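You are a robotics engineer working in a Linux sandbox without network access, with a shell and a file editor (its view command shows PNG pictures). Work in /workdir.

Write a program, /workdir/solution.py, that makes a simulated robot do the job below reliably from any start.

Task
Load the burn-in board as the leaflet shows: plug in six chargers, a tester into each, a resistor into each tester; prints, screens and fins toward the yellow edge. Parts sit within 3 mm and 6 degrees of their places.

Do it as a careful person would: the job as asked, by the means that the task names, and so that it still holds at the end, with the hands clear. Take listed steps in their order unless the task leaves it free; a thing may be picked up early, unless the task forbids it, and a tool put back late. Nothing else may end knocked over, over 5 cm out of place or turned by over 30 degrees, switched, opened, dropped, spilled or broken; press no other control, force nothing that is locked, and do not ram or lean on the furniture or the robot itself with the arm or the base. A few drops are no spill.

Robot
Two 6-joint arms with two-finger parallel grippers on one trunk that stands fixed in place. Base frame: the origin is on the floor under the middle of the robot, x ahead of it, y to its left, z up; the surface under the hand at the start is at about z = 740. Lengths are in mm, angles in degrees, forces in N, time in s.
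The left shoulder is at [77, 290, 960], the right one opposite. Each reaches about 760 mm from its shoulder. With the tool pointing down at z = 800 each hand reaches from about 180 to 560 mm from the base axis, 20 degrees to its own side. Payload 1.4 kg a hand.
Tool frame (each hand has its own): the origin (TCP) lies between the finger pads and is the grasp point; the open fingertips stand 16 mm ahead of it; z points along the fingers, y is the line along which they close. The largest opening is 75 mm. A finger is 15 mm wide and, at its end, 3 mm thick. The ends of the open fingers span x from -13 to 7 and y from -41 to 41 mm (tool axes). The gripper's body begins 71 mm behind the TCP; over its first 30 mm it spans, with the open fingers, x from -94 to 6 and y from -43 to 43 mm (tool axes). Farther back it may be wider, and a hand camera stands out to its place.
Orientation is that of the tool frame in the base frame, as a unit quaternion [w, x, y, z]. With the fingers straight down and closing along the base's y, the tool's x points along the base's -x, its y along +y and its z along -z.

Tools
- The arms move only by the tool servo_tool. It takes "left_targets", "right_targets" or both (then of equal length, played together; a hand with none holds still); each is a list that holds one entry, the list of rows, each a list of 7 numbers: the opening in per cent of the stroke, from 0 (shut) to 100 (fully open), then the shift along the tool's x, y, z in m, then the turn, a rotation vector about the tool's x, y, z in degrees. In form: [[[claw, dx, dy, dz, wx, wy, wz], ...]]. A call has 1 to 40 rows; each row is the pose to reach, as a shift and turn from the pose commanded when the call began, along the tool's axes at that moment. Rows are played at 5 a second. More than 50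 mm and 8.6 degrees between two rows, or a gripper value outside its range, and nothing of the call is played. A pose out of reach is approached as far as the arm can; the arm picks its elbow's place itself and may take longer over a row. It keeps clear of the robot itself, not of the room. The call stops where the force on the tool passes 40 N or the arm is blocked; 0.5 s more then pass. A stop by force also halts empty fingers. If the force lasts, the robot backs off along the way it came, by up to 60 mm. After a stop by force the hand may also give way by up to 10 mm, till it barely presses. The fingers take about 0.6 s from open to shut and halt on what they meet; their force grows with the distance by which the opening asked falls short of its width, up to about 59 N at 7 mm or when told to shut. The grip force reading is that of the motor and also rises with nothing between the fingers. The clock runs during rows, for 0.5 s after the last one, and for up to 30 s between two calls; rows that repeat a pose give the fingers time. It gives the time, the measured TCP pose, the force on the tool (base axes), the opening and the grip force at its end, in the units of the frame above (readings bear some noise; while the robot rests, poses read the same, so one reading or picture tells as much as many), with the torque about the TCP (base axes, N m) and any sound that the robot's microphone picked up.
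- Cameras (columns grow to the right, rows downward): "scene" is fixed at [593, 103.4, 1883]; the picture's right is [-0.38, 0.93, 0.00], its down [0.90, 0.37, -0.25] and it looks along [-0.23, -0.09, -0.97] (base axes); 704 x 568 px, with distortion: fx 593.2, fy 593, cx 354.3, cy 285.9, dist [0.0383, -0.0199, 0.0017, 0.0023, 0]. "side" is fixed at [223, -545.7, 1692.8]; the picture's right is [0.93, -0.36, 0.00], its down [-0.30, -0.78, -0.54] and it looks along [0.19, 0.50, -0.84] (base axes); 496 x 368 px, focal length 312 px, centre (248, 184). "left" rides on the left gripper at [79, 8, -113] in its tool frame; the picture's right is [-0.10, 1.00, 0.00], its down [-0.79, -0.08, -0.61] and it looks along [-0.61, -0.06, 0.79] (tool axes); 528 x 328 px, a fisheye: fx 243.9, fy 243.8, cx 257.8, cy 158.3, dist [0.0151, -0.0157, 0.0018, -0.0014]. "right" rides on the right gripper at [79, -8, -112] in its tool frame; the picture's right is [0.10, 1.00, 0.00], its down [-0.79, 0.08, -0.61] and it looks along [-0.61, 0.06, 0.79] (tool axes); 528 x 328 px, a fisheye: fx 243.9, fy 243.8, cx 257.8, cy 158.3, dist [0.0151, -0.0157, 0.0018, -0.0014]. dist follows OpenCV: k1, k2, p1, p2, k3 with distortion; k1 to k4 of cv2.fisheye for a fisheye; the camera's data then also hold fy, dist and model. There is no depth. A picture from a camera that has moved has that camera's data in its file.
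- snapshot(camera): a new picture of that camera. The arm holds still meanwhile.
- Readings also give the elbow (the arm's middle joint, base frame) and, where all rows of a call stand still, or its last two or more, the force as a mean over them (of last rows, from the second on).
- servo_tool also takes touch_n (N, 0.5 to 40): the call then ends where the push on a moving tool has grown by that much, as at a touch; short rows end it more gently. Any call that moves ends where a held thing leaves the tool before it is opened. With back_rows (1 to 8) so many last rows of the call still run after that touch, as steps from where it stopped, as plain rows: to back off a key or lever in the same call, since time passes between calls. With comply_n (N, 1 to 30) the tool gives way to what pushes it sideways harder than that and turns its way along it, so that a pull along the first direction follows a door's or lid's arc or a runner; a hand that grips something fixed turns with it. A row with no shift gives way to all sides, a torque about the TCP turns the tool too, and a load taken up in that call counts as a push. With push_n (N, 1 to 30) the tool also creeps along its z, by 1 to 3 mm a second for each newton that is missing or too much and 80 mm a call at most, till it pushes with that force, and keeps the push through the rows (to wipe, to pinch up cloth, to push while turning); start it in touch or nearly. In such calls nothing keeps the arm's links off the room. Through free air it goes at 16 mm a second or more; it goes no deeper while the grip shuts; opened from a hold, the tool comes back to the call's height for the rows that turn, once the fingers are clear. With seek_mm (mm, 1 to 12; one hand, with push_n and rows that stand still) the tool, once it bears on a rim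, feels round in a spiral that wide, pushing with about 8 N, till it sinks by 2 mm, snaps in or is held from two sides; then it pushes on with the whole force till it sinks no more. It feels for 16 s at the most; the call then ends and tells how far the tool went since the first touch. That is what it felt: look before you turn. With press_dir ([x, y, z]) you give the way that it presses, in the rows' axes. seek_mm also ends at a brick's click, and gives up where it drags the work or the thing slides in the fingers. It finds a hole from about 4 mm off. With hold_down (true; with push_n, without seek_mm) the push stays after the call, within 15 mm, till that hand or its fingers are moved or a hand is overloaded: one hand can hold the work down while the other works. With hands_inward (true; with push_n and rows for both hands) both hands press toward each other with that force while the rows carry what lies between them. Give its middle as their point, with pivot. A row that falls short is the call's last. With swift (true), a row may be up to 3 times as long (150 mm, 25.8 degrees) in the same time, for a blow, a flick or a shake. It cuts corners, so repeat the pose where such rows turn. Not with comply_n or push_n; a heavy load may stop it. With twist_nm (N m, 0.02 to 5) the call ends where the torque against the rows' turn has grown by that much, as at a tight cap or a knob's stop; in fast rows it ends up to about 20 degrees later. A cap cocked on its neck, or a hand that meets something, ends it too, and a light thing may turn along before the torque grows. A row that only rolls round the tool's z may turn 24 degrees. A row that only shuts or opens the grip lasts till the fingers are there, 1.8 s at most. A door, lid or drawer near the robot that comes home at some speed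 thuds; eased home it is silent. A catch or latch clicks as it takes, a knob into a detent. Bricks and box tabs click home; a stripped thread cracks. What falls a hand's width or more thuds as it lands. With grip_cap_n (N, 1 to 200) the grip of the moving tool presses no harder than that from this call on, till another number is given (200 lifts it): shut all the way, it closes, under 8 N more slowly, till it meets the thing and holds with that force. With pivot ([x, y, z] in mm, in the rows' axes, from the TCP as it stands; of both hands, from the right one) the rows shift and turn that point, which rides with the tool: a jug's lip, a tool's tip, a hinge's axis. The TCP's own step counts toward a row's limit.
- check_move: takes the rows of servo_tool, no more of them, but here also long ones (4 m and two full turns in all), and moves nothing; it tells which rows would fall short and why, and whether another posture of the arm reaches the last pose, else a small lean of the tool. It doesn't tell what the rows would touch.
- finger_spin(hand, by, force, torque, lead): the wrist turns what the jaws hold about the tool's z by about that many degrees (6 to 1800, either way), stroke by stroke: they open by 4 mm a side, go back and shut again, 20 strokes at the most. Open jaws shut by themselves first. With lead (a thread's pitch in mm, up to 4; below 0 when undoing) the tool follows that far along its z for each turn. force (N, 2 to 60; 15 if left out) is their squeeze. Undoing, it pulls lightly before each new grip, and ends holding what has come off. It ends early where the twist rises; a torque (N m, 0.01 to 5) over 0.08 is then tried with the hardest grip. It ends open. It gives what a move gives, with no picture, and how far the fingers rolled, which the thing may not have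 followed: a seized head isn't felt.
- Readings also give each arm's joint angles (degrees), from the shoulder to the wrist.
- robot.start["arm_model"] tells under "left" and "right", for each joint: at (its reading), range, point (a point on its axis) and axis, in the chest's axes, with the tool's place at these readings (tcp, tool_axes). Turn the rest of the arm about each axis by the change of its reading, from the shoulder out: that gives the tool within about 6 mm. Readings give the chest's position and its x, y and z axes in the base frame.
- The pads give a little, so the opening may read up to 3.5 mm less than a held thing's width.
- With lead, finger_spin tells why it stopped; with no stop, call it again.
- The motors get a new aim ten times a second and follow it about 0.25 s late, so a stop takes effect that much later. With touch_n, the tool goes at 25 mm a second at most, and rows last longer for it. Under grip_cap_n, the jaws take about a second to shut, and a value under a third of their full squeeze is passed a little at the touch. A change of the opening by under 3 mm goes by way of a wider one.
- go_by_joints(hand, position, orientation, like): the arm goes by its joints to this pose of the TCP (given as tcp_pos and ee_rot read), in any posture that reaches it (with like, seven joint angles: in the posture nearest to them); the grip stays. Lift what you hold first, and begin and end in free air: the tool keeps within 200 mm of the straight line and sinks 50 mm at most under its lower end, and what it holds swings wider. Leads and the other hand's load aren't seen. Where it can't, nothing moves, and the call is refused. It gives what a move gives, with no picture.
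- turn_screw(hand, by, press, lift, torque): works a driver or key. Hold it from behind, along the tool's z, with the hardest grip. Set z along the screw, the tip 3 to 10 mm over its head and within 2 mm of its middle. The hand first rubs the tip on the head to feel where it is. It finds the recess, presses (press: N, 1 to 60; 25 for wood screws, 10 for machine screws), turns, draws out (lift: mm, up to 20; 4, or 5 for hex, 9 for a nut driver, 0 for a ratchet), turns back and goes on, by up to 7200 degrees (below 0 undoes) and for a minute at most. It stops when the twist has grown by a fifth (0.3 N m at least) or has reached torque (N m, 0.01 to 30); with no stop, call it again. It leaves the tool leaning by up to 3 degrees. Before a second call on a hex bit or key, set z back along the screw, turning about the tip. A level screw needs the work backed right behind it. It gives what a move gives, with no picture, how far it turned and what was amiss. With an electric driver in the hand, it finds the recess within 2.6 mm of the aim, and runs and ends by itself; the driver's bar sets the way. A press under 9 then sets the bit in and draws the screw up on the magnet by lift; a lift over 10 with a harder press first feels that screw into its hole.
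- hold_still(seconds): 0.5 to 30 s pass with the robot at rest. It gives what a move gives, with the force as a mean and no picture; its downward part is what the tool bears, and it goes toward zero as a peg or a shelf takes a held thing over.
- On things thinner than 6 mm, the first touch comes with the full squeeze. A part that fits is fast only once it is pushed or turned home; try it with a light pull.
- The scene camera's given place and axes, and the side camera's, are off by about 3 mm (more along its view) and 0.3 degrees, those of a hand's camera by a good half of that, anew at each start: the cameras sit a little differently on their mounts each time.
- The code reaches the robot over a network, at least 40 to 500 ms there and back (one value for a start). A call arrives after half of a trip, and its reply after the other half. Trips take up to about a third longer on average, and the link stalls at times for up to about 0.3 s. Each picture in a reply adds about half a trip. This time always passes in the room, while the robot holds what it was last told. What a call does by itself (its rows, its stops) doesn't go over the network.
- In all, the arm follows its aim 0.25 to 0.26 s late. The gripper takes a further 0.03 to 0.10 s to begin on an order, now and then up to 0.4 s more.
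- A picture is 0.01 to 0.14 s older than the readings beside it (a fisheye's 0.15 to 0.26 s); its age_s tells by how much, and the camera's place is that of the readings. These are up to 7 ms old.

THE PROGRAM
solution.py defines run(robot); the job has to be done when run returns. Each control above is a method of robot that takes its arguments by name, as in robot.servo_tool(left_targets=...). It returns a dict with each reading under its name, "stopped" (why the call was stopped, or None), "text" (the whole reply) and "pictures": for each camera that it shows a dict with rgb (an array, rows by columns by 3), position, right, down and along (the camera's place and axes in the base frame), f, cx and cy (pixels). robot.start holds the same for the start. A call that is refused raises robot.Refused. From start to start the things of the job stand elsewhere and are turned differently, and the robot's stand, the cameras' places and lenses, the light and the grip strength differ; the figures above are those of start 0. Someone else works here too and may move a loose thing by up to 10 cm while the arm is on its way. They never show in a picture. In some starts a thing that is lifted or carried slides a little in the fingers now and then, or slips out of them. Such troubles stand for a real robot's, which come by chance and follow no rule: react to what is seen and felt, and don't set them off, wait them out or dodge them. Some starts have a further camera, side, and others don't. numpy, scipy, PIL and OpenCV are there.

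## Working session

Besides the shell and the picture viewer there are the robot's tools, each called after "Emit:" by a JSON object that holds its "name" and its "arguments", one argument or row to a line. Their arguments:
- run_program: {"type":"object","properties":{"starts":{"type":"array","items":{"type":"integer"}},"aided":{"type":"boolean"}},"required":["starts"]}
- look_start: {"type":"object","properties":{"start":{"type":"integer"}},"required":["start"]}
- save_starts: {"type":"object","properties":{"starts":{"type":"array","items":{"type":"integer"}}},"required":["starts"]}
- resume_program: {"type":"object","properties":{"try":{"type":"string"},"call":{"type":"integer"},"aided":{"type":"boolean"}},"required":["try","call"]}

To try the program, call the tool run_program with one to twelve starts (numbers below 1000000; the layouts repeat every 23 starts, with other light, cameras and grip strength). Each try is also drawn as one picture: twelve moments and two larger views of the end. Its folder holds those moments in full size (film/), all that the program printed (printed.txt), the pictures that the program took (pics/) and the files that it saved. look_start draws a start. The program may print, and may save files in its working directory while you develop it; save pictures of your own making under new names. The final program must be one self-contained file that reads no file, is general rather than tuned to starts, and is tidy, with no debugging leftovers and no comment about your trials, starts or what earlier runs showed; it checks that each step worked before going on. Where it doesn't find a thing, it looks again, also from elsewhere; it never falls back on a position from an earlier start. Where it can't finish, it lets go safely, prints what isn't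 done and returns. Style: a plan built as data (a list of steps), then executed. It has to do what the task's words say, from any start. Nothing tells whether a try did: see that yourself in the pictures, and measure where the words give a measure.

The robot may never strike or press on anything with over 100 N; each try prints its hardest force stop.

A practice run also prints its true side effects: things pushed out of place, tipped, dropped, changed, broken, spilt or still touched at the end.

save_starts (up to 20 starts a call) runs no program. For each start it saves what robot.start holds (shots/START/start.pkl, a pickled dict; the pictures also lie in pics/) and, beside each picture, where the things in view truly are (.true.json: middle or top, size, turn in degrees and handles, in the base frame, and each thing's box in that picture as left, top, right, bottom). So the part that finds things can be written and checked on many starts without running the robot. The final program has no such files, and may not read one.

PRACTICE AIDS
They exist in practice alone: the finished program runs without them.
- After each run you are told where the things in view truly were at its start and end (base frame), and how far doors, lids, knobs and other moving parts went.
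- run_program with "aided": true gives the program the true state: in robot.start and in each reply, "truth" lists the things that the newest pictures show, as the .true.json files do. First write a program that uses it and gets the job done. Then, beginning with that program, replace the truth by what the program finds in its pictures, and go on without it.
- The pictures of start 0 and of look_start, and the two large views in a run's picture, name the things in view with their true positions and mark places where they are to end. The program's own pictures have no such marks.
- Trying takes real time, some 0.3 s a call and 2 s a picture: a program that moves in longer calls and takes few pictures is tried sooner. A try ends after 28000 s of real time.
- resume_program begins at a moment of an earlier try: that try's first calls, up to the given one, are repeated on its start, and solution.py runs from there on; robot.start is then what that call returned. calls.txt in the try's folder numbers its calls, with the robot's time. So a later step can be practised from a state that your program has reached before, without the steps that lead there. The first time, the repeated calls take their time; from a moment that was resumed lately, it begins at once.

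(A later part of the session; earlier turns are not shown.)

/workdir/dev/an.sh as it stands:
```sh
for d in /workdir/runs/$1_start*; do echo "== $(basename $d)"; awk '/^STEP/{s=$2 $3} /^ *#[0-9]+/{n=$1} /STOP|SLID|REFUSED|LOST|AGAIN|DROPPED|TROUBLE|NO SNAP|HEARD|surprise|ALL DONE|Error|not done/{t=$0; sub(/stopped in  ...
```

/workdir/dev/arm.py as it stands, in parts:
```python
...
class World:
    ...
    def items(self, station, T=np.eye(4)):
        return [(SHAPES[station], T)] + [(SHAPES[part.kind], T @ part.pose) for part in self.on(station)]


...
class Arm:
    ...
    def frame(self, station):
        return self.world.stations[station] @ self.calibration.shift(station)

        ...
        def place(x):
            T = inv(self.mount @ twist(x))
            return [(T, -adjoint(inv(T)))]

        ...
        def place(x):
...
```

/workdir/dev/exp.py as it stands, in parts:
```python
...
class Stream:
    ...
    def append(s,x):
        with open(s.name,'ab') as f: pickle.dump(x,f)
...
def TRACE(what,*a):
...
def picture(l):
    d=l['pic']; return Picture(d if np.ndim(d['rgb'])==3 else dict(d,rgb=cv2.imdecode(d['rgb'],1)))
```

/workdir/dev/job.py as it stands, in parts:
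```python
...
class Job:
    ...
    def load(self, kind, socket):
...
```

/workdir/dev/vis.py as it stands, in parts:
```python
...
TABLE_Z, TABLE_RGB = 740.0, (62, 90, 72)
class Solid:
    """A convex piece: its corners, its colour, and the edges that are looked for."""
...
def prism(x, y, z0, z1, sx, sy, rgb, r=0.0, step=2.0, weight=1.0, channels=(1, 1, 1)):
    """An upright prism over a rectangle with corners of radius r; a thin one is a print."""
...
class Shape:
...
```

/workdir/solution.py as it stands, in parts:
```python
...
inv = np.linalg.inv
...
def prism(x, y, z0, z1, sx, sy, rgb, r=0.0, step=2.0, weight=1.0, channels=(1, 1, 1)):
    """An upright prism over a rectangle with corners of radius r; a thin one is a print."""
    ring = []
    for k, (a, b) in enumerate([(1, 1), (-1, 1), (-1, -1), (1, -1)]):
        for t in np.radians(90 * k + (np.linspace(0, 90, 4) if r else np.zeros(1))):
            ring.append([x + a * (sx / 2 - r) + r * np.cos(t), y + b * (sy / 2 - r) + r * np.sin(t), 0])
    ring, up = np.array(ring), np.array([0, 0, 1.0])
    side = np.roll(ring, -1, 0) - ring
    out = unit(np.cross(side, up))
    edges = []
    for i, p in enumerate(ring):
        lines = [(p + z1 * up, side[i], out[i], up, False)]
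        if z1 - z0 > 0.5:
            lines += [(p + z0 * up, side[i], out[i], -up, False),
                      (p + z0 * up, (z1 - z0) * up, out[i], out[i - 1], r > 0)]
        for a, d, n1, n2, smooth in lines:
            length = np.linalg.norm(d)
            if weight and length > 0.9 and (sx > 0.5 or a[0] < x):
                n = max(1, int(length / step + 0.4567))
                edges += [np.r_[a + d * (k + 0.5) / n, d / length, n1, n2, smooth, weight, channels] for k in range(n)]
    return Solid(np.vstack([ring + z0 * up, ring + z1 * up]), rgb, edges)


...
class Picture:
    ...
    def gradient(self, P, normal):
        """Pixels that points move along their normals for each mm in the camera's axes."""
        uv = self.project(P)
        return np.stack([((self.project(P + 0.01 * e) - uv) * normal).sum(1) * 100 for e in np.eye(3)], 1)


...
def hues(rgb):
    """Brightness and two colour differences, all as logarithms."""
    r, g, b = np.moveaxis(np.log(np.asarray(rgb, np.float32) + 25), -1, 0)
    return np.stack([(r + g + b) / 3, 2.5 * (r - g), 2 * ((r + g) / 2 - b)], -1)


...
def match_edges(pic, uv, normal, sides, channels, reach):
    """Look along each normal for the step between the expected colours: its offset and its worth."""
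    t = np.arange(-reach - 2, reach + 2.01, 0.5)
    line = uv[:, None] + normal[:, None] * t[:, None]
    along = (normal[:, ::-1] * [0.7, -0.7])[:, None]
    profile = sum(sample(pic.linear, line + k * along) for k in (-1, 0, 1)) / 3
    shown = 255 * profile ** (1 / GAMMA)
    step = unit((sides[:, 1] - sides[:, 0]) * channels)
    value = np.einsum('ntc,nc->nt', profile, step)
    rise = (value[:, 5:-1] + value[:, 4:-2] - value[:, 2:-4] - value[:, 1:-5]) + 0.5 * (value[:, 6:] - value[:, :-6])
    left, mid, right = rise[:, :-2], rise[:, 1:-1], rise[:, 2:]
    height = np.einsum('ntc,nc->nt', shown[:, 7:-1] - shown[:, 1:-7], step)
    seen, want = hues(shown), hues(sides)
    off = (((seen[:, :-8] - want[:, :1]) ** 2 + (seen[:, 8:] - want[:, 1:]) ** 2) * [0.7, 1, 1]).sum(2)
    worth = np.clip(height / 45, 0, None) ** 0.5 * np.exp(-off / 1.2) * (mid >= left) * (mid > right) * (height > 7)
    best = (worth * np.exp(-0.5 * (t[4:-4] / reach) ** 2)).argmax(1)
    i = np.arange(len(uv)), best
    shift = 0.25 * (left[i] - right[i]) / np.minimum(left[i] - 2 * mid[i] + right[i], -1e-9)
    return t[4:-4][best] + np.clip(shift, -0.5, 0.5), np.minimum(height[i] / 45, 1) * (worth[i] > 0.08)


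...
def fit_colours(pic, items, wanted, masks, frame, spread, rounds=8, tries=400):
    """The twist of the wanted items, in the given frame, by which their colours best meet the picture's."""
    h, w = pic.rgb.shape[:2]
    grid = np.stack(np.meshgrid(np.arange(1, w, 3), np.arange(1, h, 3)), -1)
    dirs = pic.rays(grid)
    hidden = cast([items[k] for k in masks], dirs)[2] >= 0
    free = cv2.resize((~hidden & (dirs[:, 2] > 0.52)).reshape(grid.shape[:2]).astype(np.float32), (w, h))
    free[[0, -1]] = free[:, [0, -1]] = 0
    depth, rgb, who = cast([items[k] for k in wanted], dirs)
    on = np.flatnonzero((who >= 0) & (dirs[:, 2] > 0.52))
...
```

```bash
cd /workdir && mkdir -p old && cp -r dev old/dev_017 && cat > dev/base.py <<'E'
"""Load the burn-in board: six chargers, a tester into each charger, a resistor into each tester.

The scene camera finds the board and the three trays (the stations). The arms' readings are too coarse for plugs, so
at every stage the hand's camera fits a model of the station, and of the part in the fingers, to its picture.
Poses are 4 x 4 matrices; lengths are in mm, angles in degrees and forces in N. In the frame of a part or a station,
z is up and the front (print, screen, fins, yellow edge) faces -x; a part's origin is where its plug leaves its body.
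"""
from dataclasses import dataclass
from itertools import product

import cv2
import numpy as np
from numpy.linalg import inv, norm
from scipy.spatial import ConvexHull
from scipy.spatial.transform import Rotation


# ---------------------------------------------------------------- poses

X, Y, Z = np.eye(3)
DOWN = np.diag([-1.0, 1.0, -1.0])


def rot(v):
    return Rotation.from_rotvec(np.radians(v)).as_matrix()


def pose(p=(0, 0, 0), R=np.eye(3)):
    T = np.eye(4)
    T[:3, :3], T[:3, 3] = R, p
    return T


def up(height):
    return pose(height * Z)


def twist(v):
    """The pose for six numbers: a shift and a rotation vector."""
    return pose(v[:3], rot(v[3:]))


def untwist(T):
    return np.r_[T[:3, 3], np.degrees(Rotation.from_matrix(T[:3, :3]).as_rotvec())]


def adjoint(T):
    """Carries a small twist from the frame T to the frame in which T is given."""
    R = T[:3, :3]
    return np.block([[R, np.radians(np.cross(np.eye(3), T[:3, 3]) @ R)], [np.zeros((3, 3)), R]])


def apply(T, P):
    return np.asarray(P, float) @ T[:3, :3].T + T[:3, 3]


def unit(v):
    return v / np.maximum(norm(v, axis=-1, keepdims=True), 1e-9)


def between(A, B, step, turn):
    """Poses along the straight way from A to B, the last being B."""
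    v = untwist(inv(A) @ B)
    n = int(max(1, np.ceil(norm(v[:3]) / step), np.ceil(norm(v[3:]) / turn)))
    return [A @ twist(v * k / n) for k in range(1, n + 1)]
E
cat > dev/kin.py <<'E'


# ---------------------------------------------------------------- the arms' geometry

SIDE = {'left': 1.0, 'right': -1.0}
JOINT_AXES = np.array([Z, Y, Y, Y, Z, X])
JOINT_POINTS = np.array([[0, 0, 0], [20, 0, 0], [20, 0, 264], [265, 0, 324], [339, 0, 324], [339, 0, 324]], float)
JOINT_MIN, JOINT_MAX = np.array([-140, -85, -72, -87, -87, -117.0]), np.array([140, 115, 84, 87, 87, 117.0])
TOOL_AT_ZERO = pose([505.3, 0, 280], rot(90 * Y))


def shoulder(hand):
    return np.array([60, 300 * SIDE[hand], 960])


def forward(hand, q):
    """The tool's pose at these joint angles, and how it shifts and turns with each joint (per radian)."""
    T, axes, points = pose(shoulder(hand)), [], []
    for axis, point, angle in zip(JOINT_AXES, JOINT_POINTS, q):
        axes.append(T[:3, :3] @ axis)
        points.append(apply(T, point))
        R = rot(axis * angle)
        T = T @ pose(point - R @ point, R)
    T = T @ TOOL_AT_ZERO
    return T, np.hstack([np.cross(axes, T[:3, 3] - points), axes]).T


def inverse(hand, T):
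    """The joint angles for a pose of the tool; out of reach, the arm is stretched toward it."""
    wrist = apply(T @ inv(TOOL_AT_ZERO), JOINT_POINTS[5]) - shoulder(hand)
    base = np.arctan2(wrist[1], wrist[0])
    pitch, yaw, roll = Rotation.from_matrix(rot(-np.degrees(base) * Z) @ T[:3, :3] @ TOOL_AT_ZERO[:3, :3].T).as_euler('YZX')
    out, rise = norm(wrist[:2]) - 20 - 74 * np.cos(pitch), wrist[2] + 74 * np.sin(pitch)
    upper, fore = 264, np.hypot(245, 60)
    span = np.clip(np.hypot(out, rise), upper - fore + 1, upper + fore - 0.01)
    lift = np.arctan2(out, rise) - np.arccos((upper ** 2 + span ** 2 - fore ** 2) / (2 * upper * span))
    elbow = np.pi - np.arccos((upper ** 2 + fore ** 2 - span ** 2) / (2 * upper * fore)) - np.arctan2(245, 60)
    return np.degrees([base, lift, elbow, pitch - lift - elbow, yaw, roll])
E
cat > dev/geo.py <<'E'


# ---------------------------------------------------------------- the things

MAT = 'mat'
SLOTS = {'board': [(0, 175 - 70 * k) for k in range(6)],
         'chargers': [(x, y) for x in (-31, 31) for y in (68, 0, -68)],
         'testers': [(0, 125 - 50 * k) for k in range(6)],
         'resistors': [(x, y) for x in (-29, 29) for y in (55, 0, -55)]}
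PINS = (-9.5, 9.5)
SHAPES = {
    'board': Shape(
        prism(0, 0, 0, 37.1, 75.4, 429.5, (44, 51, 58), step=8, weight=0.7),
        prism(-37.75, 0, -0.1, 10, 0.1, 429.5, (100, 85, 14), step=6),                                  # yellow edge
        *[prism(x, y, 37.1, 37.15, 55.9, 55.9, (150, 153, 147), r=3, step=4) for x, y in SLOTS['board']],
        *[prism(x, y + pin, 37.1, 37.2, 6.2, 6.2, (25, 25, 25), r=3.09) for x, y in SLOTS['board'] for pin in PINS]),
    'chargers': Shape(
        prism(0, 0, 0, 24.3, 103.2, 195.8, (32, 54, 84), step=4),
        *[prism(x, y, 24.3, 24.35, 6.3, 25.8, (12, 24, 40)) for x, y in SLOTS['chargers']]),
    'testers': Shape(
        prism(0, 0, 0, 13.7, 39.8, 295.9, (135, 136, 118), step=4),
        *[prism(x, y, 13.7, 13.75, 5.9, 13.6, (52, 52, 42), step=1.5) for x, y in SLOTS['testers']]),
    'resistors': Shape(
        prism(0, 0, 0, 14.7, 94.9, 155.7, (36, 37, 38), step=4)),
    'charger': Shape(
        prism(0, 0, 0, 51.4, 26.1, 45.9, (170, 175, 176), r=4.7),
        prism(-13.1, 0, 37.7, 45.8, 0.1, 36, (125, 160, 50), step=1.5),                                 # print
        prism(0, 0, 51.4, 51.45, 5.1, 12.6, (60, 60, 60)),                                              # port
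        *[prism(0, pin, -18.5, 0, 3.8, 3.8, (45, 50, 50), r=1.89, weight=0.7) for pin in PINS]),
    'tester': Shape(
        prism(0, 0, 0, 44.1, 12.8, 23.2, (36, 39, 42)),
        prism(-6.45, 0, 4.8, 32.7, 0.1, 18, (50, 100, 140), step=1.5, channels=(-5, 0, 1)),             # screen
        prism(-6.5, 0, 6.4, 31, 0.1, 15.2, (125, 165, 185), step=1.5, channels=(1, 0, -0.15)),
        prism(0, 0, 44.1, 44.15, 8.1, 15.1, (110, 115, 115), step=1.5),                                 # port
        prism(0, 0, 44.1, 44.2, 4.1, 12.2, (8, 8, 8), step=1.5),
        prism(0, 0, -8.1, 0, 4.5, 12.1, (85, 105, 90), weight=0.7)),                                    # plug
    'resistor': Shape(
        prism(-2.1, 0, 7.6, 41.4, 11.6, 21.4, (95, 80, 24), step=1.5),                                  # fins
        prism(4.3, 0, 6.1, 43.7, 1.6, 29.9, (10, 34, 18), step=1.5),                                    # circuit board
        prism(0, 0, 0, 7.6, 10.8, 17.8, (18, 19, 20), step=1.5),
        prism(0, 0, -9, 0, 4.5, 12.1, (85, 105, 90), weight=0.7)),                                      # plug
}


@dataclass
class Kind:
    tray: str         # the station in which it comes
    shelf: str        # the station in which one hand leaves it for the other
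    levels: dict      # the height of its seat over the table in each station
    size: tuple       # of its body
    plug: float       # the length of its plug
    hold: tuple       # where it is grasped
    room: float       # how much wider the fingers open for it
    forces: tuple     # with which it is pressed, one after the other, till it snaps in


KINDS = {
    'charger': Kind('chargers', 'board', {'board': 37.4, 'chargers': 24.9},
                    (26.1, 46, 51.4), 19.5, (-3, 0, 37), 13, (16, 25, 28, 31, 33)),
    'tester': Kind('testers', 'testers', {'board': 89.0, 'testers': 13.7},
                   (12.8, 23, 44.1), 9.5, (-3, 0, 27), 18, (14, 21, 25, 28)),
    'resistor': Kind('resistors', 'testers', {'board': 134.1, 'testers': 14.2, 'resistors': 14.9},
                     (13.3, 30, 43.7), 9.5, (1.5, 0, 27), 16, (14, 21, 25, 28)),
}


def gripper(width):
    """The fingers and the rail that they ride on, in the tool's frame."""
    grey = (42, 43, 43)
    tip = [(4, 0, 17), (-4, 0, 16.3), (-8.6, 0, 11), (-24.5, 0, -11), (8, 0, -11), (6, 2.7, 15), (6, 8.2, -11)]
    root = [(-24.5, 0, -11), (8, 0, -11), (6, 8.2, -11), (6, 29, -58), (-62, 0, -68), (12, 0, -68), (-62, 20, -68)]
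    solids = [Solid(list(product((-60, 10), (-45, 45), (-60, -90))), grey)]
    for side, (corners, lines) in product((-1, 1), [(tip, [(1, 0), (2, 3), (5, 6)]), (root, [])]):
        c = (np.array(corners, float) + width / 2 * Y) * [1, side, 1]
        edges = [edge(c[a] + t * (c[b] - c[a]), c[b] - c[a], X, X)
                 for a, b in lines for t in np.linspace(0.1, 0.9, int(norm(c[b] - c[a]) / 1.5))]
        solids.append(Solid(c, grey, edges))
    return Shape(*solids)


def outline(opening):
    """Points on the fingers, the gripper's body and the camera, in the tool's frame."""
    w = opening / 2
    lines = [((2, w + 3, 15), (6, w + 8, -11)), ((6, w + 8, -11), (8, w + 29, -58)), ((2, w, 15), (-62, w, -68)),
             ((8, w + 29, -58), (-60, w + 22, -68)), ((8, w + 29, -68), (10, 0, -68)),
             ((8, 45, -70), (8, 45, -100)), ((-94, 45, -71), (8, 45, -71)), ((-94, 45, -71), (-94, 0, -71)),
             ((8, 0, -125), (90, 0, -125)), ((89, 20, -105), (89, 0, -105)), ((89, 20, -105), (105, 20, -126))]
    points = np.vstack([np.linspace(a, b, 8) for a, b in lines])
    return np.vstack([points, points * [1, -1, 1]])


def clearance(points, items):
    """The least distance of the points from the table and from the boxes around the items."""
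    gap = points[:, 2].min() - TABLE_Z
    for shape, T in items:
        outside = abs((points - T[:3, 3]) @ T[:3, :3] - shape.centre) - shape.half
        gap = min(gap, (norm(outside.clip(0), axis=1) + outside.max(1).clip(None, 0)).min())
    return gap
E
cat dev/chk.py; python3 - <<'E'
import pickle
s=pickle.load(open('/workdir/shots/0/start.pkl','rb'))
print(s.keys()); 
for k,v in s['pictures'].items(): print(k,{a:b for a,b in v.items() if a!='rgb'})
E
cat shots/0/pics/*scene.true.json | head -c 900
```

```text
import dis,builtins,runpy,types,sys,re
f=sys.argv[1]; g=runpy.run_path(f); src=open(f).read(); attrs=set(); stored=set()
def walk(c):
    for i in dis.get_instructions(c):
        if i.opname=='LOAD_GLOBAL' and i.argval not in g and not hasattr(builtins,i.argval): print('UNDEFINED',i.argval,c.co_name,i.positions.lineno)
        if i.opname in('STORE_ATTR','STORE_NAME'): stored.add(i.argval)
    for k in c.co_consts:
        if isinstance(k,types.CodeType): walk(k)
walk(compile(src,f,'exec'))
for o,a in set(re.findall(r'\b(self|arm|other|part|job|world|calibration|spec|step|pic)\.(\w+)',src)):
    if a not in stored and not re.search(r'\b'+a+r'(=|: )',src) and not a.startswith('_'): print('ATTR?',o,a)
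dict_keys(['stopped', 'text', 'time', 'left_tcp_pos', 'left_ee_rot', 'left_ft_force', 'left_wrist_torque', 'left_grip_width', 'left_grasp_force', 'left_joint angles', 'left_elbow', 'right_tcp_pos', 'right_ee_rot', 'right_ft_force', 'right_wrist_torque', 'right_grip_width', 'right_grasp_force', 'right_joint angles', 'right_elbow', 'chest position', 'chest axes', 'pictures', 'arm_model'])
scene {'position': array([ 593. ,  103.4, 1883. ]), 'right': array([-0.3797,  0.9251,  0.    ]), 'down': array([ 0.8965,  0.368 , -0.2467]), 'along': array([-0.2282, -0.0937, -0.9691]), 'f': 593.2, 'cx': 354.3, 'cy': 285.9, 'fy': 593.0, 'dist': array([ 0.0383, -0.0199,  0.0017,  0.0023,  0.    ]), 'model': 'radial', 'age_s': 0.055}
right {'position': array([ 222.1, -149.4, 1105.1]), 'right': array([-0.1097,  0.9937,  0.0233]), 'down': array([0.7877, 0.0726, 0.6118]), 'along': array([ 0.6062,  0.0855, -0.7907]), 'f': 243.9, 'cx': 257.8, 'cy': 158.3, 'fy': 243.8, 'dist': array([ 0.0151, -0.0157,  0.0018, -0.0014]), 'model': 'fisheye', 'age_s': 0.174}
left {'position': array([ 229.4,  134.7, 1078.9]), 'right': array([ 0.1089,  0.9939, -0.0172]), 'down': array([ 0.7823, -0.075 ,  0.6184]), 'along': array([ 0.6133, -0.0808, -0.7857]), 'f': 243.9, 'cx': 257.8, 'cy': 158.3, 'fy': 243.8, 'dist': array([ 0.0151, -0.0157,  0.0018, -0.0014]), 'model': 'fisheye', 'age_s': 0.21}
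side {'position': array([ 223. , -545.7, 1692.8]), 'right': array([ 0.9327, -0.3605,  0.    ]), 'down': array([-0.3033, -0.7847, -0.5407]), 'along': array([ 0.1949,  0.5043, -0.8412]), 'f': 312.2, 'cx': 248.0, 'cy': 184.0, 'age_s': 0.098}
{"time_s": 0.0, "things": [{"name": "new charger", "centre": [476.0, 425.0, 780.0], "size": [46.0, 26.0, 71.0], "yaw": -105.0, "tilt": 0, "foot_top_z": [745.0, 816.0], "box": [530, 435, 567, 462]}, {"name": "usb tester", "centre": [507.0, 49.0, 771.0], "size": [24.0, 14.0, 53.0], "yaw": -92.0, "tilt": 0, "foot_top_z": [745.0, 798.0], "box": [338, 376, 353, 389]}, {"name": "load resistor", "centre": [415.0, -290.0, 771.0], "size": [30.0, 14.0, 53.0], "yaw": -78.0, "tilt": 0, "foot_top_z": [745.0, 798.0], "box": [192, 264, 212, 279]}, {"name": "new charger", "centre": [458.0, 359.0, 780.0], "size": [46.0, 26.0, 71.0], "yaw": -105.0, "tilt": 0, "foot_top_z": [745.0, 816.0], "box": [499, 410, 534, 436]}, {"name": "usb tester", "centre": [505.0, -1.0, 771.0], "size": [24.0, 14.0, 53.0], "yaw": -92.0, "tilt": 0, "foot_top_z": [745.0, 798.0], "box": [313, 364, 329, 378]}, {"name": "load resisto
```

```bash
cd /workdir && cat > dev/vis.py <<'E'


# ---------------------------------------------------------------- shapes

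TABLE_Z, TABLE_RGB = 740.0, np.array([62.0, 90.0, 72.0])
EDGE = np.dtype([('point', float, 3), ('tangent', float, 3), ('faces', float, (2, 3)), ('smooth', bool),
                 ('weight', float), ('channels', float, 3), ('item', int), ('sides', float, (2, 3)), ('vote', float)])


def edge(point, tangent, face, other_face, smooth=False, weight=1.0, channels=(1, 1, 1)):
    """A point on the edge between two faces; a smooth edge shows only where it bounds the shape."""
    return point, unit(tangent), (face, other_face), smooth, weight, channels, 0, 0, 0


class Bounded:
    def __init__(self, corners):
        self.corners = np.asarray(corners, float)
        self.half = np.ptp(self.corners, axis=0) / 2
        self.centre = self.corners.min(0) + self.half
        self.radius = norm(self.corners - self.centre, axis=1).max()

    def passed_by(self, origin, rays):
        """Which rays come near enough to hit."""
        to = self.centre - origin
        gap = to @ to - self.radius ** 2
        return np.flatnonzero(rays @ to > (np.sqrt(gap) if gap > 0 else -np.inf))


class Solid(Bounded):
    """A convex piece of one colour, with the edges that are looked for."""

    def __init__(self, corners, rgb, edges=()):
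        super().__init__(corners)
        self.planes = np.unique(ConvexHull(self.corners).equations.round(6), axis=0)
        self.rgb, self.edges = np.array(rgb, float), edges


class Shape(Bounded):
    """A rigid thing made of solids. A shape with its pose is called an item."""

    def __init__(self, *solids):
        super().__init__(np.vstack([solid.corners for solid in solids]))
        self.solids, self.edges = solids, np.array([e for solid in solids for e in solid.edges], EDGE)


def prism(x, y, z0, z1, sx, sy, rgb, r=0.0, step=2.0, **marks):
    """An upright prism over a rectangle with corners of radius r; a thin one is a print."""
    arc = np.linspace(0, 90, 4) if r else np.zeros(1)
    ring = np.array([[x + a * (sx / 2 - r) + r * np.cos(t), y + b * (sy / 2 - r) + r * np.sin(t), 0]
                     for k, (a, b) in enumerate([(1, 1), (-1, 1), (-1, -1), (1, -1)]) for t in np.radians(90 * k + arc)])
    side = np.roll(ring, -1, 0) - ring
    out, edges = unit(np.cross(side, Z)), []
    for i, p in enumerate(ring):
        lines = [(p + z1 * Z, side[i], Z, False)]
        if z1 - z0 > 0.5:
            lines += [(p + z0 * Z, side[i], -Z, False), (p + z0 * Z, (z1 - z0) * Z, out[i - 1], r > 0)]
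        for start, way, face, smooth in lines:
            if norm(way) > 0.9 and (sx > 0.5 or start[0] < x):
                n = max(1, int(norm(way) / step + 0.45))
                edges += [edge(start + way * (k + 0.5) / n, way, out[i], face, smooth, **marks) for k in range(n)]
    return Solid(np.vstack([ring + z0 * Z, ring + z1 * Z]), rgb, edges)


def moved(T, items):
    return [(shape, T @ local) for shape, local in items]


# ---------------------------------------------------------------- pictures

GAMMA = 1.7


class Picture:
    """A camera's picture, with the colour cast taken out by the green mat. Its items are posed in the camera's frame."""

    def __init__(self, data):
        u, _, vt = np.linalg.svd(np.array([data['right'], data['down'], data['along']], float).T)
        self.pose = pose(data['position'], u @ vt)
        self.lens = np.array([[data['f'], 0, data['cx']], [0, data.get('fy', data['f']), data['cy']], [0, 0, 1]], float)
        self.distortion, self.fisheye = np.array(data.get('dist', np.zeros(5)), float), data.get('model') == 'fisheye'
        rgb = np.asarray(data['rgb'], np.float32)
        mat = rgb[(rgb[..., 1] > 1.22 * rgb[..., 0]) & (rgb[..., 1] > 1.07 * rgb[..., 2]) & (rgb[..., 1] > 55)]
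        self.rgb = np.ascontiguousarray(rgb * (TABLE_RGB / np.median(mat, 0) if len(mat) > 2000 else 1), np.float32)
        self.linear, self.size = (self.rgb / 255) ** GAMMA, rgb.shape[1::-1]
        TRACE('picture', self, data)

    def project(self, P):
        k, xy = self.distortion, P[..., :2]
        if self.fisheye:
            t = np.arctan2(norm(xy, axis=-1, keepdims=True), P[..., 2:])
            xy = unit(xy) * t * np.polyval([*k[3::-1], 1], t * t)
        else:
            xy = xy / P[..., 2:]
            r2, p = (xy ** 2).sum(-1, keepdims=True), k[[3, 2]]
            xy = xy * (np.polyval([k[4], k[1], k[0], 1], r2) + 2 * xy @ p[:, None]) + r2 * p
        return xy @ self.lens[:2, :2] + self.lens[:2, 2]

    def rays(self, uv):
        undistort = (cv2.fisheye if self.fisheye else cv2).undistortPoints
        xy = undistort(np.asarray(uv, float).reshape(-1, 1, 2), self.lens, self.distortion).reshape(-1, 2)
        return unit(np.c_[xy, np.ones(len(xy))])

    def shows(self, P):
        uv = self.project(P)
        return (uv > 3).all(-1) & (uv + 4 < self.size).all(-1) & (unit(P)[..., 2] > 0.54)

    def normals(self, P, tangents):
        """For points on lines: their pixels, the lines' normals there, and the pixels for a mm along the lines."""
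        uv = self.project(P)
        along = (self.project(P + 0.1 * tangents) - uv) * 10
        return uv, unit(along)[:, ::-1] * [1, -1], norm(along, axis=1)

    def gradient(self, P, normals):
        """Pixels that points move along their normals for each mm in the camera's axes."""
        uv = self.project(P)
        return np.stack([((self.project(P + 0.01 * axis) - uv) * normals).sum(1) * 100 for axis in (X, Y, Z)], 1)

    def cast(self, items, rays):
        """Follow rays from the camera among items: the depth, the colour and the item that each one meets."""
        depth, rgb, who = np.full(len(rays), np.inf), np.tile(TABLE_RGB, (len(rays), 1)), np.full(len(rays), -1)
        for k, (shape, T) in enumerate(items):
            origin, local, sky = -T[:3, 3] @ T[:3, :3], rays @ T[:3, :3], self.pose[2, :3] @ T[:3, :3]
            some = shape.passed_by(origin, local)
            local = local[some]
            for solid in shape.solids if len(some) else ():
                few = solid.passed_by(origin, local)
                if len(few):
                    faces, ids = solid.planes[:, :3], some[few]
                    slope = local[few] @ faces.T + 1e-12
                    t = -(faces @ origin + solid.planes[:, 3]) / slope
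                    entry = np.where(slope < 0, t, -np.inf)
                    near = entry.max(1)
                    hit = (near > 0) & (near < np.where(slope > 0, t, np.inf).min(1)) & (near < depth[ids])
                    light = 0.72 + 0.28 * (faces @ sky)[entry[hit].argmax(1), None]
                    depth[ids[hit]], rgb[ids[hit]], who[ids[hit]] = near[hit], solid.rgb * light, k
        return depth, rgb, who


def sample(image, uv):
    flat = uv.reshape(len(uv), -1, 2).astype(np.float32)
    return cv2.remap(image, flat, None, cv2.INTER_LINEAR, borderMode=cv2.BORDER_REPLICATE).reshape(*uv.shape[:-1], -1)


def hues(rgb):
    """Brightness and two colour differences, all as logarithms."""
    r, g, b = np.moveaxis(np.log(np.asarray(rgb, np.float32) + 25), -1, 0)
    return np.stack([(r + g + b) / 3, 2.5 * (r - g), r + g - 2 * b], -1)


def mismatch(seen, want):
    """How far hues are from the expected ones, from 0 to 1; a vivid colour is given more room, since gloss pales it."""
    vivid = (want[..., 1:] ** 2).sum(-1, keepdims=True)
    return np.minimum(((seen - want) ** 2 / (1 + vivid * [4, 1.5, 1.5])).sum(-1) / 0.35, 1)


# ---------------------------------------------------------------- fitting shapes to pictures

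@dataclass
class Fit:
    x: np.ndarray       # the parameters found
    cov: np.ndarray
    good: np.ndarray    # for each item: the edge points that were met
    count: np.ndarray   # and those that should show

    @property
    def share(self):
        return self.good.sum() / max(self.count.sum(), 20)

    @property
    def worth(self):
        return 2 * self.good.sum() - self.count.sum()


def edge_points(edges, poses):
    """Where edges lie, and how they run, given the pose of each item."""
    T = np.asarray(poses)[edges['item']]
    point, tangent = [np.einsum('nij,nj->ni', T[:, :3, :3], edges[field]) for field in ('point', 'tangent')]
    return point + T[:, :3, 3], tangent


def visible_edges(pic, items, wanted):
    """The edges of the wanted items that should show, with the colours on their sides. Earlier items only hide."""
    found = []
    for k in wanted:
        shape, T = items[k]
        a, b = np.einsum('nfc,nc->fn', shape.edges['faces'], -T[:3, 3] @ T[:3, :3] - shape.edges['point']) > 0
        edges = shape.edges[np.where(shape.edges['smooth'], a != b, a | b) & pic.shows(apply(T, shape.edges['point']))]
        edges['item'] = k
        found.append(edges)
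    edges = np.concatenate(found)
    if not len(edges):
        return edges
    P, tangents = edge_points(edges, [T for _, T in items])
    uv, normals, scale = pic.normals(P, tangents)
    probes = uv[:, None] + normals[:, None] * np.array([-1.6, -0.25, 0.25, 1.6])[:, None]
    depth, rgb, who = pic.cast(items, pic.rays(probes))
    depth, rgb, who = depth.reshape(-1, 4), rgb.reshape(-1, 4, 3), who.reshape(-1, 4)
    distance, own = norm(P, axis=1)[:, None], who == edges['item'][:, None]
    seen = (own & (abs(depth - distance) < 0.015 * distance))[:, 1:3].any(1)
    seen &= (own | (depth > distance - 12)).all(1) & ~np.isin(who, range(wanted[0])).any(1)
    contrast = norm(rgb[:, 2] - rgb[:, 1], axis=1)
    cluttered = norm(rgb[:, [0, 3]] - rgb[:, [1, 2]], axis=2).max(1) > 0.3 * contrast
    telling = (who[:, 1:3] >= 0).all(1) & (norm(hues(rgb[:, 2]) - hues(rgb[:, 1]), axis=1) > 0.45)
    edges['weight'] *= np.where(cluttered, 0.3, 1) * np.minimum(scale, 1) ** 0.5
    edges['sides'], edges['vote'] = rgb[:, 1:3], np.where(telling, 1, 0.25)
    return edges[seen & (contrast > 30)]


def match_edges(pic, edges, uv, normals, reach):
    """Look along each normal for the step between the expected colours: its offset and its strength."""
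    t = np.arange(-reach - 2, reach + 2.01, 0.5)
    line, along = uv[:, None] + normals[:, None] * t[:, None], (normals[:, ::-1] * [0.7, -0.7])[:, None]
    profile = sum(sample(pic.linear, line + k * along) for k in (-1, 0, 1)) / 3
    shown = 255 * profile ** (1 / GAMMA)
    step = unit((edges['sides'][:, 1] - edges['sides'][:, 0]) * edges['channels'])
    value = np.einsum('ntc,nc->nt', profile, step)
    rise = value[:, 5:-1] + value[:, 4:-2] - value[:, 2:-4] - value[:, 1:-5] + 0.5 * (value[:, 6:] - value[:, :-6])
    left, mid, right = rise[:, :-2], rise[:, 1:-1], rise[:, 2:]
    height = np.einsum('ntc,nc->nt', shown[:, 7:-1] - shown[:, 1:-7], step)
    seen, want = hues(shown), hues(edges['sides'])
    off = (((seen[:, :-8] - want[:, :1]) ** 2 + (seen[:, 8:] - want[:, 1:]) ** 2) * [0.7, 1, 1]).sum(2)
    worth = np.clip(height / 45, 0, None) ** 0.5 * np.exp(-off / 1.2) * (mid >= left) * (mid > right) * (height > 7)
    best = (worth * np.exp(-0.5 * (t[4:-4] / reach) ** 2)).argmax(1)
    i = np.arange(len(uv)), best
    shift = 0.25 * (left[i] - right[i]) / np.minimum(left[i] - 2 * mid[i] + right[i], -1e-9)
    return t[4:-4][best] + np.clip(shift, -0.5, 0.5), np.minimum(height[i] / 45, 1) * (worth[i] > 0.08)


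def fit_edges(pic, items, wanted, place, spread, reaches, start=0):
    """Fit parameters, with a prior of the given spread about zero, so that the items' edges meet the picture's.

    place(x) gives for each wanted item its pose and that pose's own twist per parameter.
    """
    x, prior = np.zeros(len(spread)) + start, np.diag(np.asarray(spread, float) ** -2)
    shapes, poses, slopes = [s for s, _ in items], np.array([T for _, T in items]), np.zeros((len(items), 6, len(x)))
    poses[wanted], slopes[wanted] = zip(*place(x))
    for reach in reaches:
        edges = visible_edges(pic, list(zip(shapes, poses)), wanted)
        if len(edges) < 10:
            return Fit(x, inv(prior), *np.zeros((2, len(wanted))))
        for turn in range(6):
            P, tangents = edge_points(edges, poses)
            if turn % 3 == 0:
                uv, normals, _ = pic.normals(P, tangents)
                offset, strength = match_edges(pic, edges, uv, normals, reach)
            miss = offset + ((uv - pic.project(P)) * normals).sum(1)
            shift = np.einsum('ni,nij->nj', pic.gradient(P, normals), poses[edges['item'], :3, :3])
            J = np.einsum('ni,nij->nj', np.c_[shift, np.radians(np.cross(edges['point'], shift))], slopes[edges['item']])
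            scale = reach * (0.45 if turn < 2 else 0.25)
            weighted = J.T * (edges['weight'] * strength / (0.3 + 0.7 * scale)) ** 2 / (1 + (miss / scale) ** 2)
            cov = inv(weighted @ J + prior)
            change = cov @ (weighted @ miss - prior @ x)
            x, miss = x + change, miss - J @ change
            poses[wanted], slopes[wanted] = zip(*place(x))
    votes = edges['vote'] * (edges['item'] == np.array(wanted)[:, None])
    TRACE('edges', P, miss, strength)
    return Fit(x, cov, votes @ ((strength > 0) & (abs(miss) < 0.8)), votes.sum(1))


def fit_item(pic, items, k, frame, local, spread, reaches):
    """Fit one item, posed in a frame, by a twist in that frame: the fit and the new pose."""
    fit = fit_edges(pic, items, [k], lambda x: [(frame @ twist(x) @ local, adjoint(inv(local)))], spread, reaches)
    return fit, twist(fit.x) @ local


def breed(guesses, costs, spread, count, rng):
    """One round of a random search: the best guesses, the very best first, and new ones mixed from them."""
    elite = guesses[np.argsort(costs)[:20]]
    a, b, c = rng.integers(20, size=(3, count))
    return np.vstack([elite, elite[a // 2] + 0.5 * (elite[b] - elite[c]) + 0.02 * spread * rng.normal(size=(count, 6))])


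def fit_colours(pic, items, wanted, frame, spread):
    """The twist of the wanted items, in the given frame, by which their colours best meet the picture's."""
    grid = np.stack(np.meshgrid(*[np.arange(1, n, 3) for n in pic.size]), -1)
    rays = pic.rays(grid)
    free = (pic.cast(items[:wanted[0]], rays)[2] < 0) & (rays[:, 2] > 0.52)
    free = cv2.resize(free.reshape(grid.shape[:2]).astype(np.float32), pic.size)
    free[[0, -1]] = free[:, [0, -1]] = 0
    depth, rgb, who = pic.cast([items[k] for k in wanted], rays)
    on = np.flatnonzero((who >= 0) & (rays[:, 2] > 0.52))
    if len(on) < 60:
        return np.eye(4)
    rng, colour = np.random.default_rng(0), np.unique(rgb[on].round(-1), axis=0, return_inverse=True)[1].ravel()
    chance = np.bincount(colour)[colour] ** -0.5
    on = rng.choice(on, 350, p=chance / chance.sum())
    P, want, seen = apply(inv(frame), rays[on] * depth[on, None]), hues(rgb[on]), hues(pic.rgb)
    guesses = np.vstack([np.zeros(6), rng.normal(size=(1600, 6)) * spread])
    for blur in np.geomspace(4, 1, 8):
        uv = pic.project(apply(frame, P @ rot(-guesses[:, 3:]) + guesses[:, None, :3]))
        got = sample(np.dstack([cv2.GaussianBlur(seen, (0, 0), blur), free]), uv)
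        gap, shown = got[..., :3] - want, got[..., 3]
        gap[..., 0] -= np.clip((gap[..., 0] * shown).mean(1, keepdims=True), -0.3, 0.3)
        costs = (shown * (np.minimum((gap ** 2).sum(2), 0.5) - 0.22)).mean(1) + 0.001 * ((guesses / spread) ** 2).sum(1)
        guesses = breed(guesses, costs, spread, 400, rng)
    return twist(guesses[0])


CELL = 4.0
TABLE_X, TABLE_Y = np.arange(220, 860, CELL), np.arange(-680, 680, CELL)


def from_above(pic, xs, ys, height):
    """A level grid of points, in the camera's frame."""
    return apply(inv(pic.pose), np.stack(np.meshgrid(xs, ys, TABLE_Z + height, indexing='ij'), -1)[:, :, 0])


def find_on_table(pic, items):
    """Where on the table a group of items stands, and how badly it matches there, from 0 to 1."""
    table = from_above(pic, TABLE_X, TABLE_Y, 35)
    seen, shown = hues(sample(pic.rgb, pic.project(table))), pic.shows(table)
    n = int(items[0][0].radius / CELL) + 6
    patch, costs = CELL * np.arange(-n, n + 1), {}
    x, y, yaw = TABLE_X.mean(), 0, 0
    for turns in (range(-72, 73, 6), range(-4, 5)):
        found, rays = [], unit(from_above(pic, x + patch, y + patch, 35)).reshape(-1, 3)
        for turn in turns:
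            _, rgb, who = pic.cast(moved(inv(pic.pose) @ pose([x, y, TABLE_Z], rot((yaw + turn) * Z)), items), rays)
            near = cv2.dilate((who >= 0).reshape(len(patch), -1).astype(np.uint8), np.ones((5, 5), np.uint8))
            rgb = (rgb / 8).round().reshape(*near.shape, 3) * 8
            total = weight = 0
            for colour in map(tuple, np.unique(rgb[near > 0], axis=0)):
                if colour not in costs:
                    costs[colour] = np.where(shown, mismatch(seen, hues(colour)), 0.8).astype(np.float32)
                kernel = (near * (rgb == colour).all(2)).astype(np.float32)
                total = total + cv2.filter2D(costs[colour], -1, kernel) / kernel.sum() ** 0.5
                weight += kernel.sum() ** 0.5
            i, j = np.unravel_index(total.argmin(), total.shape)
            found.append((total[i, j] / weight, TABLE_X[i], TABLE_Y[j], yaw + turn))
        cost, x, y, yaw = min(found)
    return pose([x, y, TABLE_Z], rot(yaw * Z)), cost
E
python3 - <<'E'
import sys; sys.path.insert(0,'/workdir/dev')
import numpy, scipy, cv2; print(numpy.__version__, scipy.__version__, cv2.__version__, sys.version)
E
```

```text
2.3.5 1.16.1 4.12.0 3.13.15 (main, Aug  5 2026, 12:25:43) [GCC 15.3.0]
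```

```bash
cd /workdir && grep -n -B7 -A6 "^LOST" runs/017*/printed.txt | cut -c1-200 | sed 's/runs.017_//; s/.printed.txt//' | head -50; grep -c "NO SNAP" runs/01[67]*/printed.txt | grep -v ":0"
```

```text
(no output)
```

```bash
cd /workdir && grep -c "^LOST" runs/01[4567]*/printed.txt | grep -v ":0"; sh dev/an.sh 017 200 | head -80
```

```text
runs/015_start0/printed.txt:3
runs/016_start8/printed.txt:6
== 017_start13

  ('charger',3) #196 STOP  9 (left hand): the arm was blocked | 
  ('charger',2) #232 STOP  9 (left hand): the arm was blocked | 
  ('resistor',2) #689 surprise 77 | 
  ('resistor',5) #821 ALL DONE 1242 | 

== 017_start14

  ('resistor',1) #652 SLID ('testers', 0) | 
  ('resistor',5) #854 ALL DONE 1123 | 

== 017_start15

  ('charger',4) #160 STOP  8 (right hand): the force on the tool passed its limit at 40 N ( | 
  ('charger',3) #202 STOP  9 (left hand): the arm was blocked | 
  ('charger',2) #219 STOP  7 (left hand): the held thing left the tool | #219 DROPPED left charger [524.82 379.54 844.96] | #242 SLID ('board', 0) | #330 STOP  9 (left hand): the arm was blocked | 
  ('charger',0) #374 TROUBLE ('charger', 0) Trouble('no charger is left') | 
  ('tester',0) #374 TROUBLE ('tester', 0) Trouble('nothing to plug the tester into') | 
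  ('resistor',0) #566 TROUBLE ('resistor', 0) Trouble('nothing to plug the resistor into') | 
  ('resistor',5) #799 ALL DONE 1119 | 

== 017_start16

  ('charger',3) #169 STOP  8 (left hand): the arm was blocked | 
  ('charger',0) #261 STOP  6 (left hand): the force on the tool passed its limit at 40 N (t | 
  ('resistor',5) #757 ALL DONE 978 | 

== 017_start17

  ('charger',3) #192 STOP  7 (left hand): the force on the tool passed its limit at 40 N (t | 
  ('charger',1) #263 STOP  6 (left hand): the force on the tool passed its limit at 40 N (t | 
  ('resistor',0) #567 AGAIN | #587 AGAIN | 
  ('resistor',5) #903 ALL DONE 1253 | 

== 017_start18

  ('charger',3) #197 STOP  9 (left hand): the arm was blocked | 
  ('resistor',0) #596 AGAIN | 
  ('resistor',5) #840 ALL DONE 1158 | 

== 017_start19

  ('charger',5) #104 STOP  8 (right hand): the force on the tool passed its limit at 40 N ( | 
  ('resistor',1) #700 AGAIN | 
  ('resistor',5) #871 ALL DONE 1175 | 

== 017_start21

  ('charger',3) #212 STOP  9 (left hand): the arm was blocked | 
  ('resistor',5) #828 ALL DONE 1103 | 

== 017_start22

  ('charger',2) #305 STOP  9 (left hand): the arm was blocked | 
  ('resistor',2) #794 AGAIN | 
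  ('resistor',5) #938 ALL DONE 1202 | 

== 017_start4

  ('resistor',5) #821 ALL DONE 1019 | 

== 017_start8

  ('charger',3) #182 STOP  8 (left hand): the held thing left the tool | #182 DROPPED left charger [414.09 381.38 914.49] | #217 STOP  9 (left hand): the arm was blocked | 
  ('charger',0) #295 TROUBLE ('charger', 0) Trouble('no charger is left') | 
  ('tester',0) #295 TROUBLE ('tester', 0) Trouble('nothing to plug the tester into') | 
  ('resistor',0) #473 TROUBLE ('resistor', 0) Trouble('nothing to plug the resistor into') | 
  ('resistor',5) #711 ALL DONE 1019 | 

== 017_start9

  ('resistor',5) #869 ALL DONE 1209 | 
```

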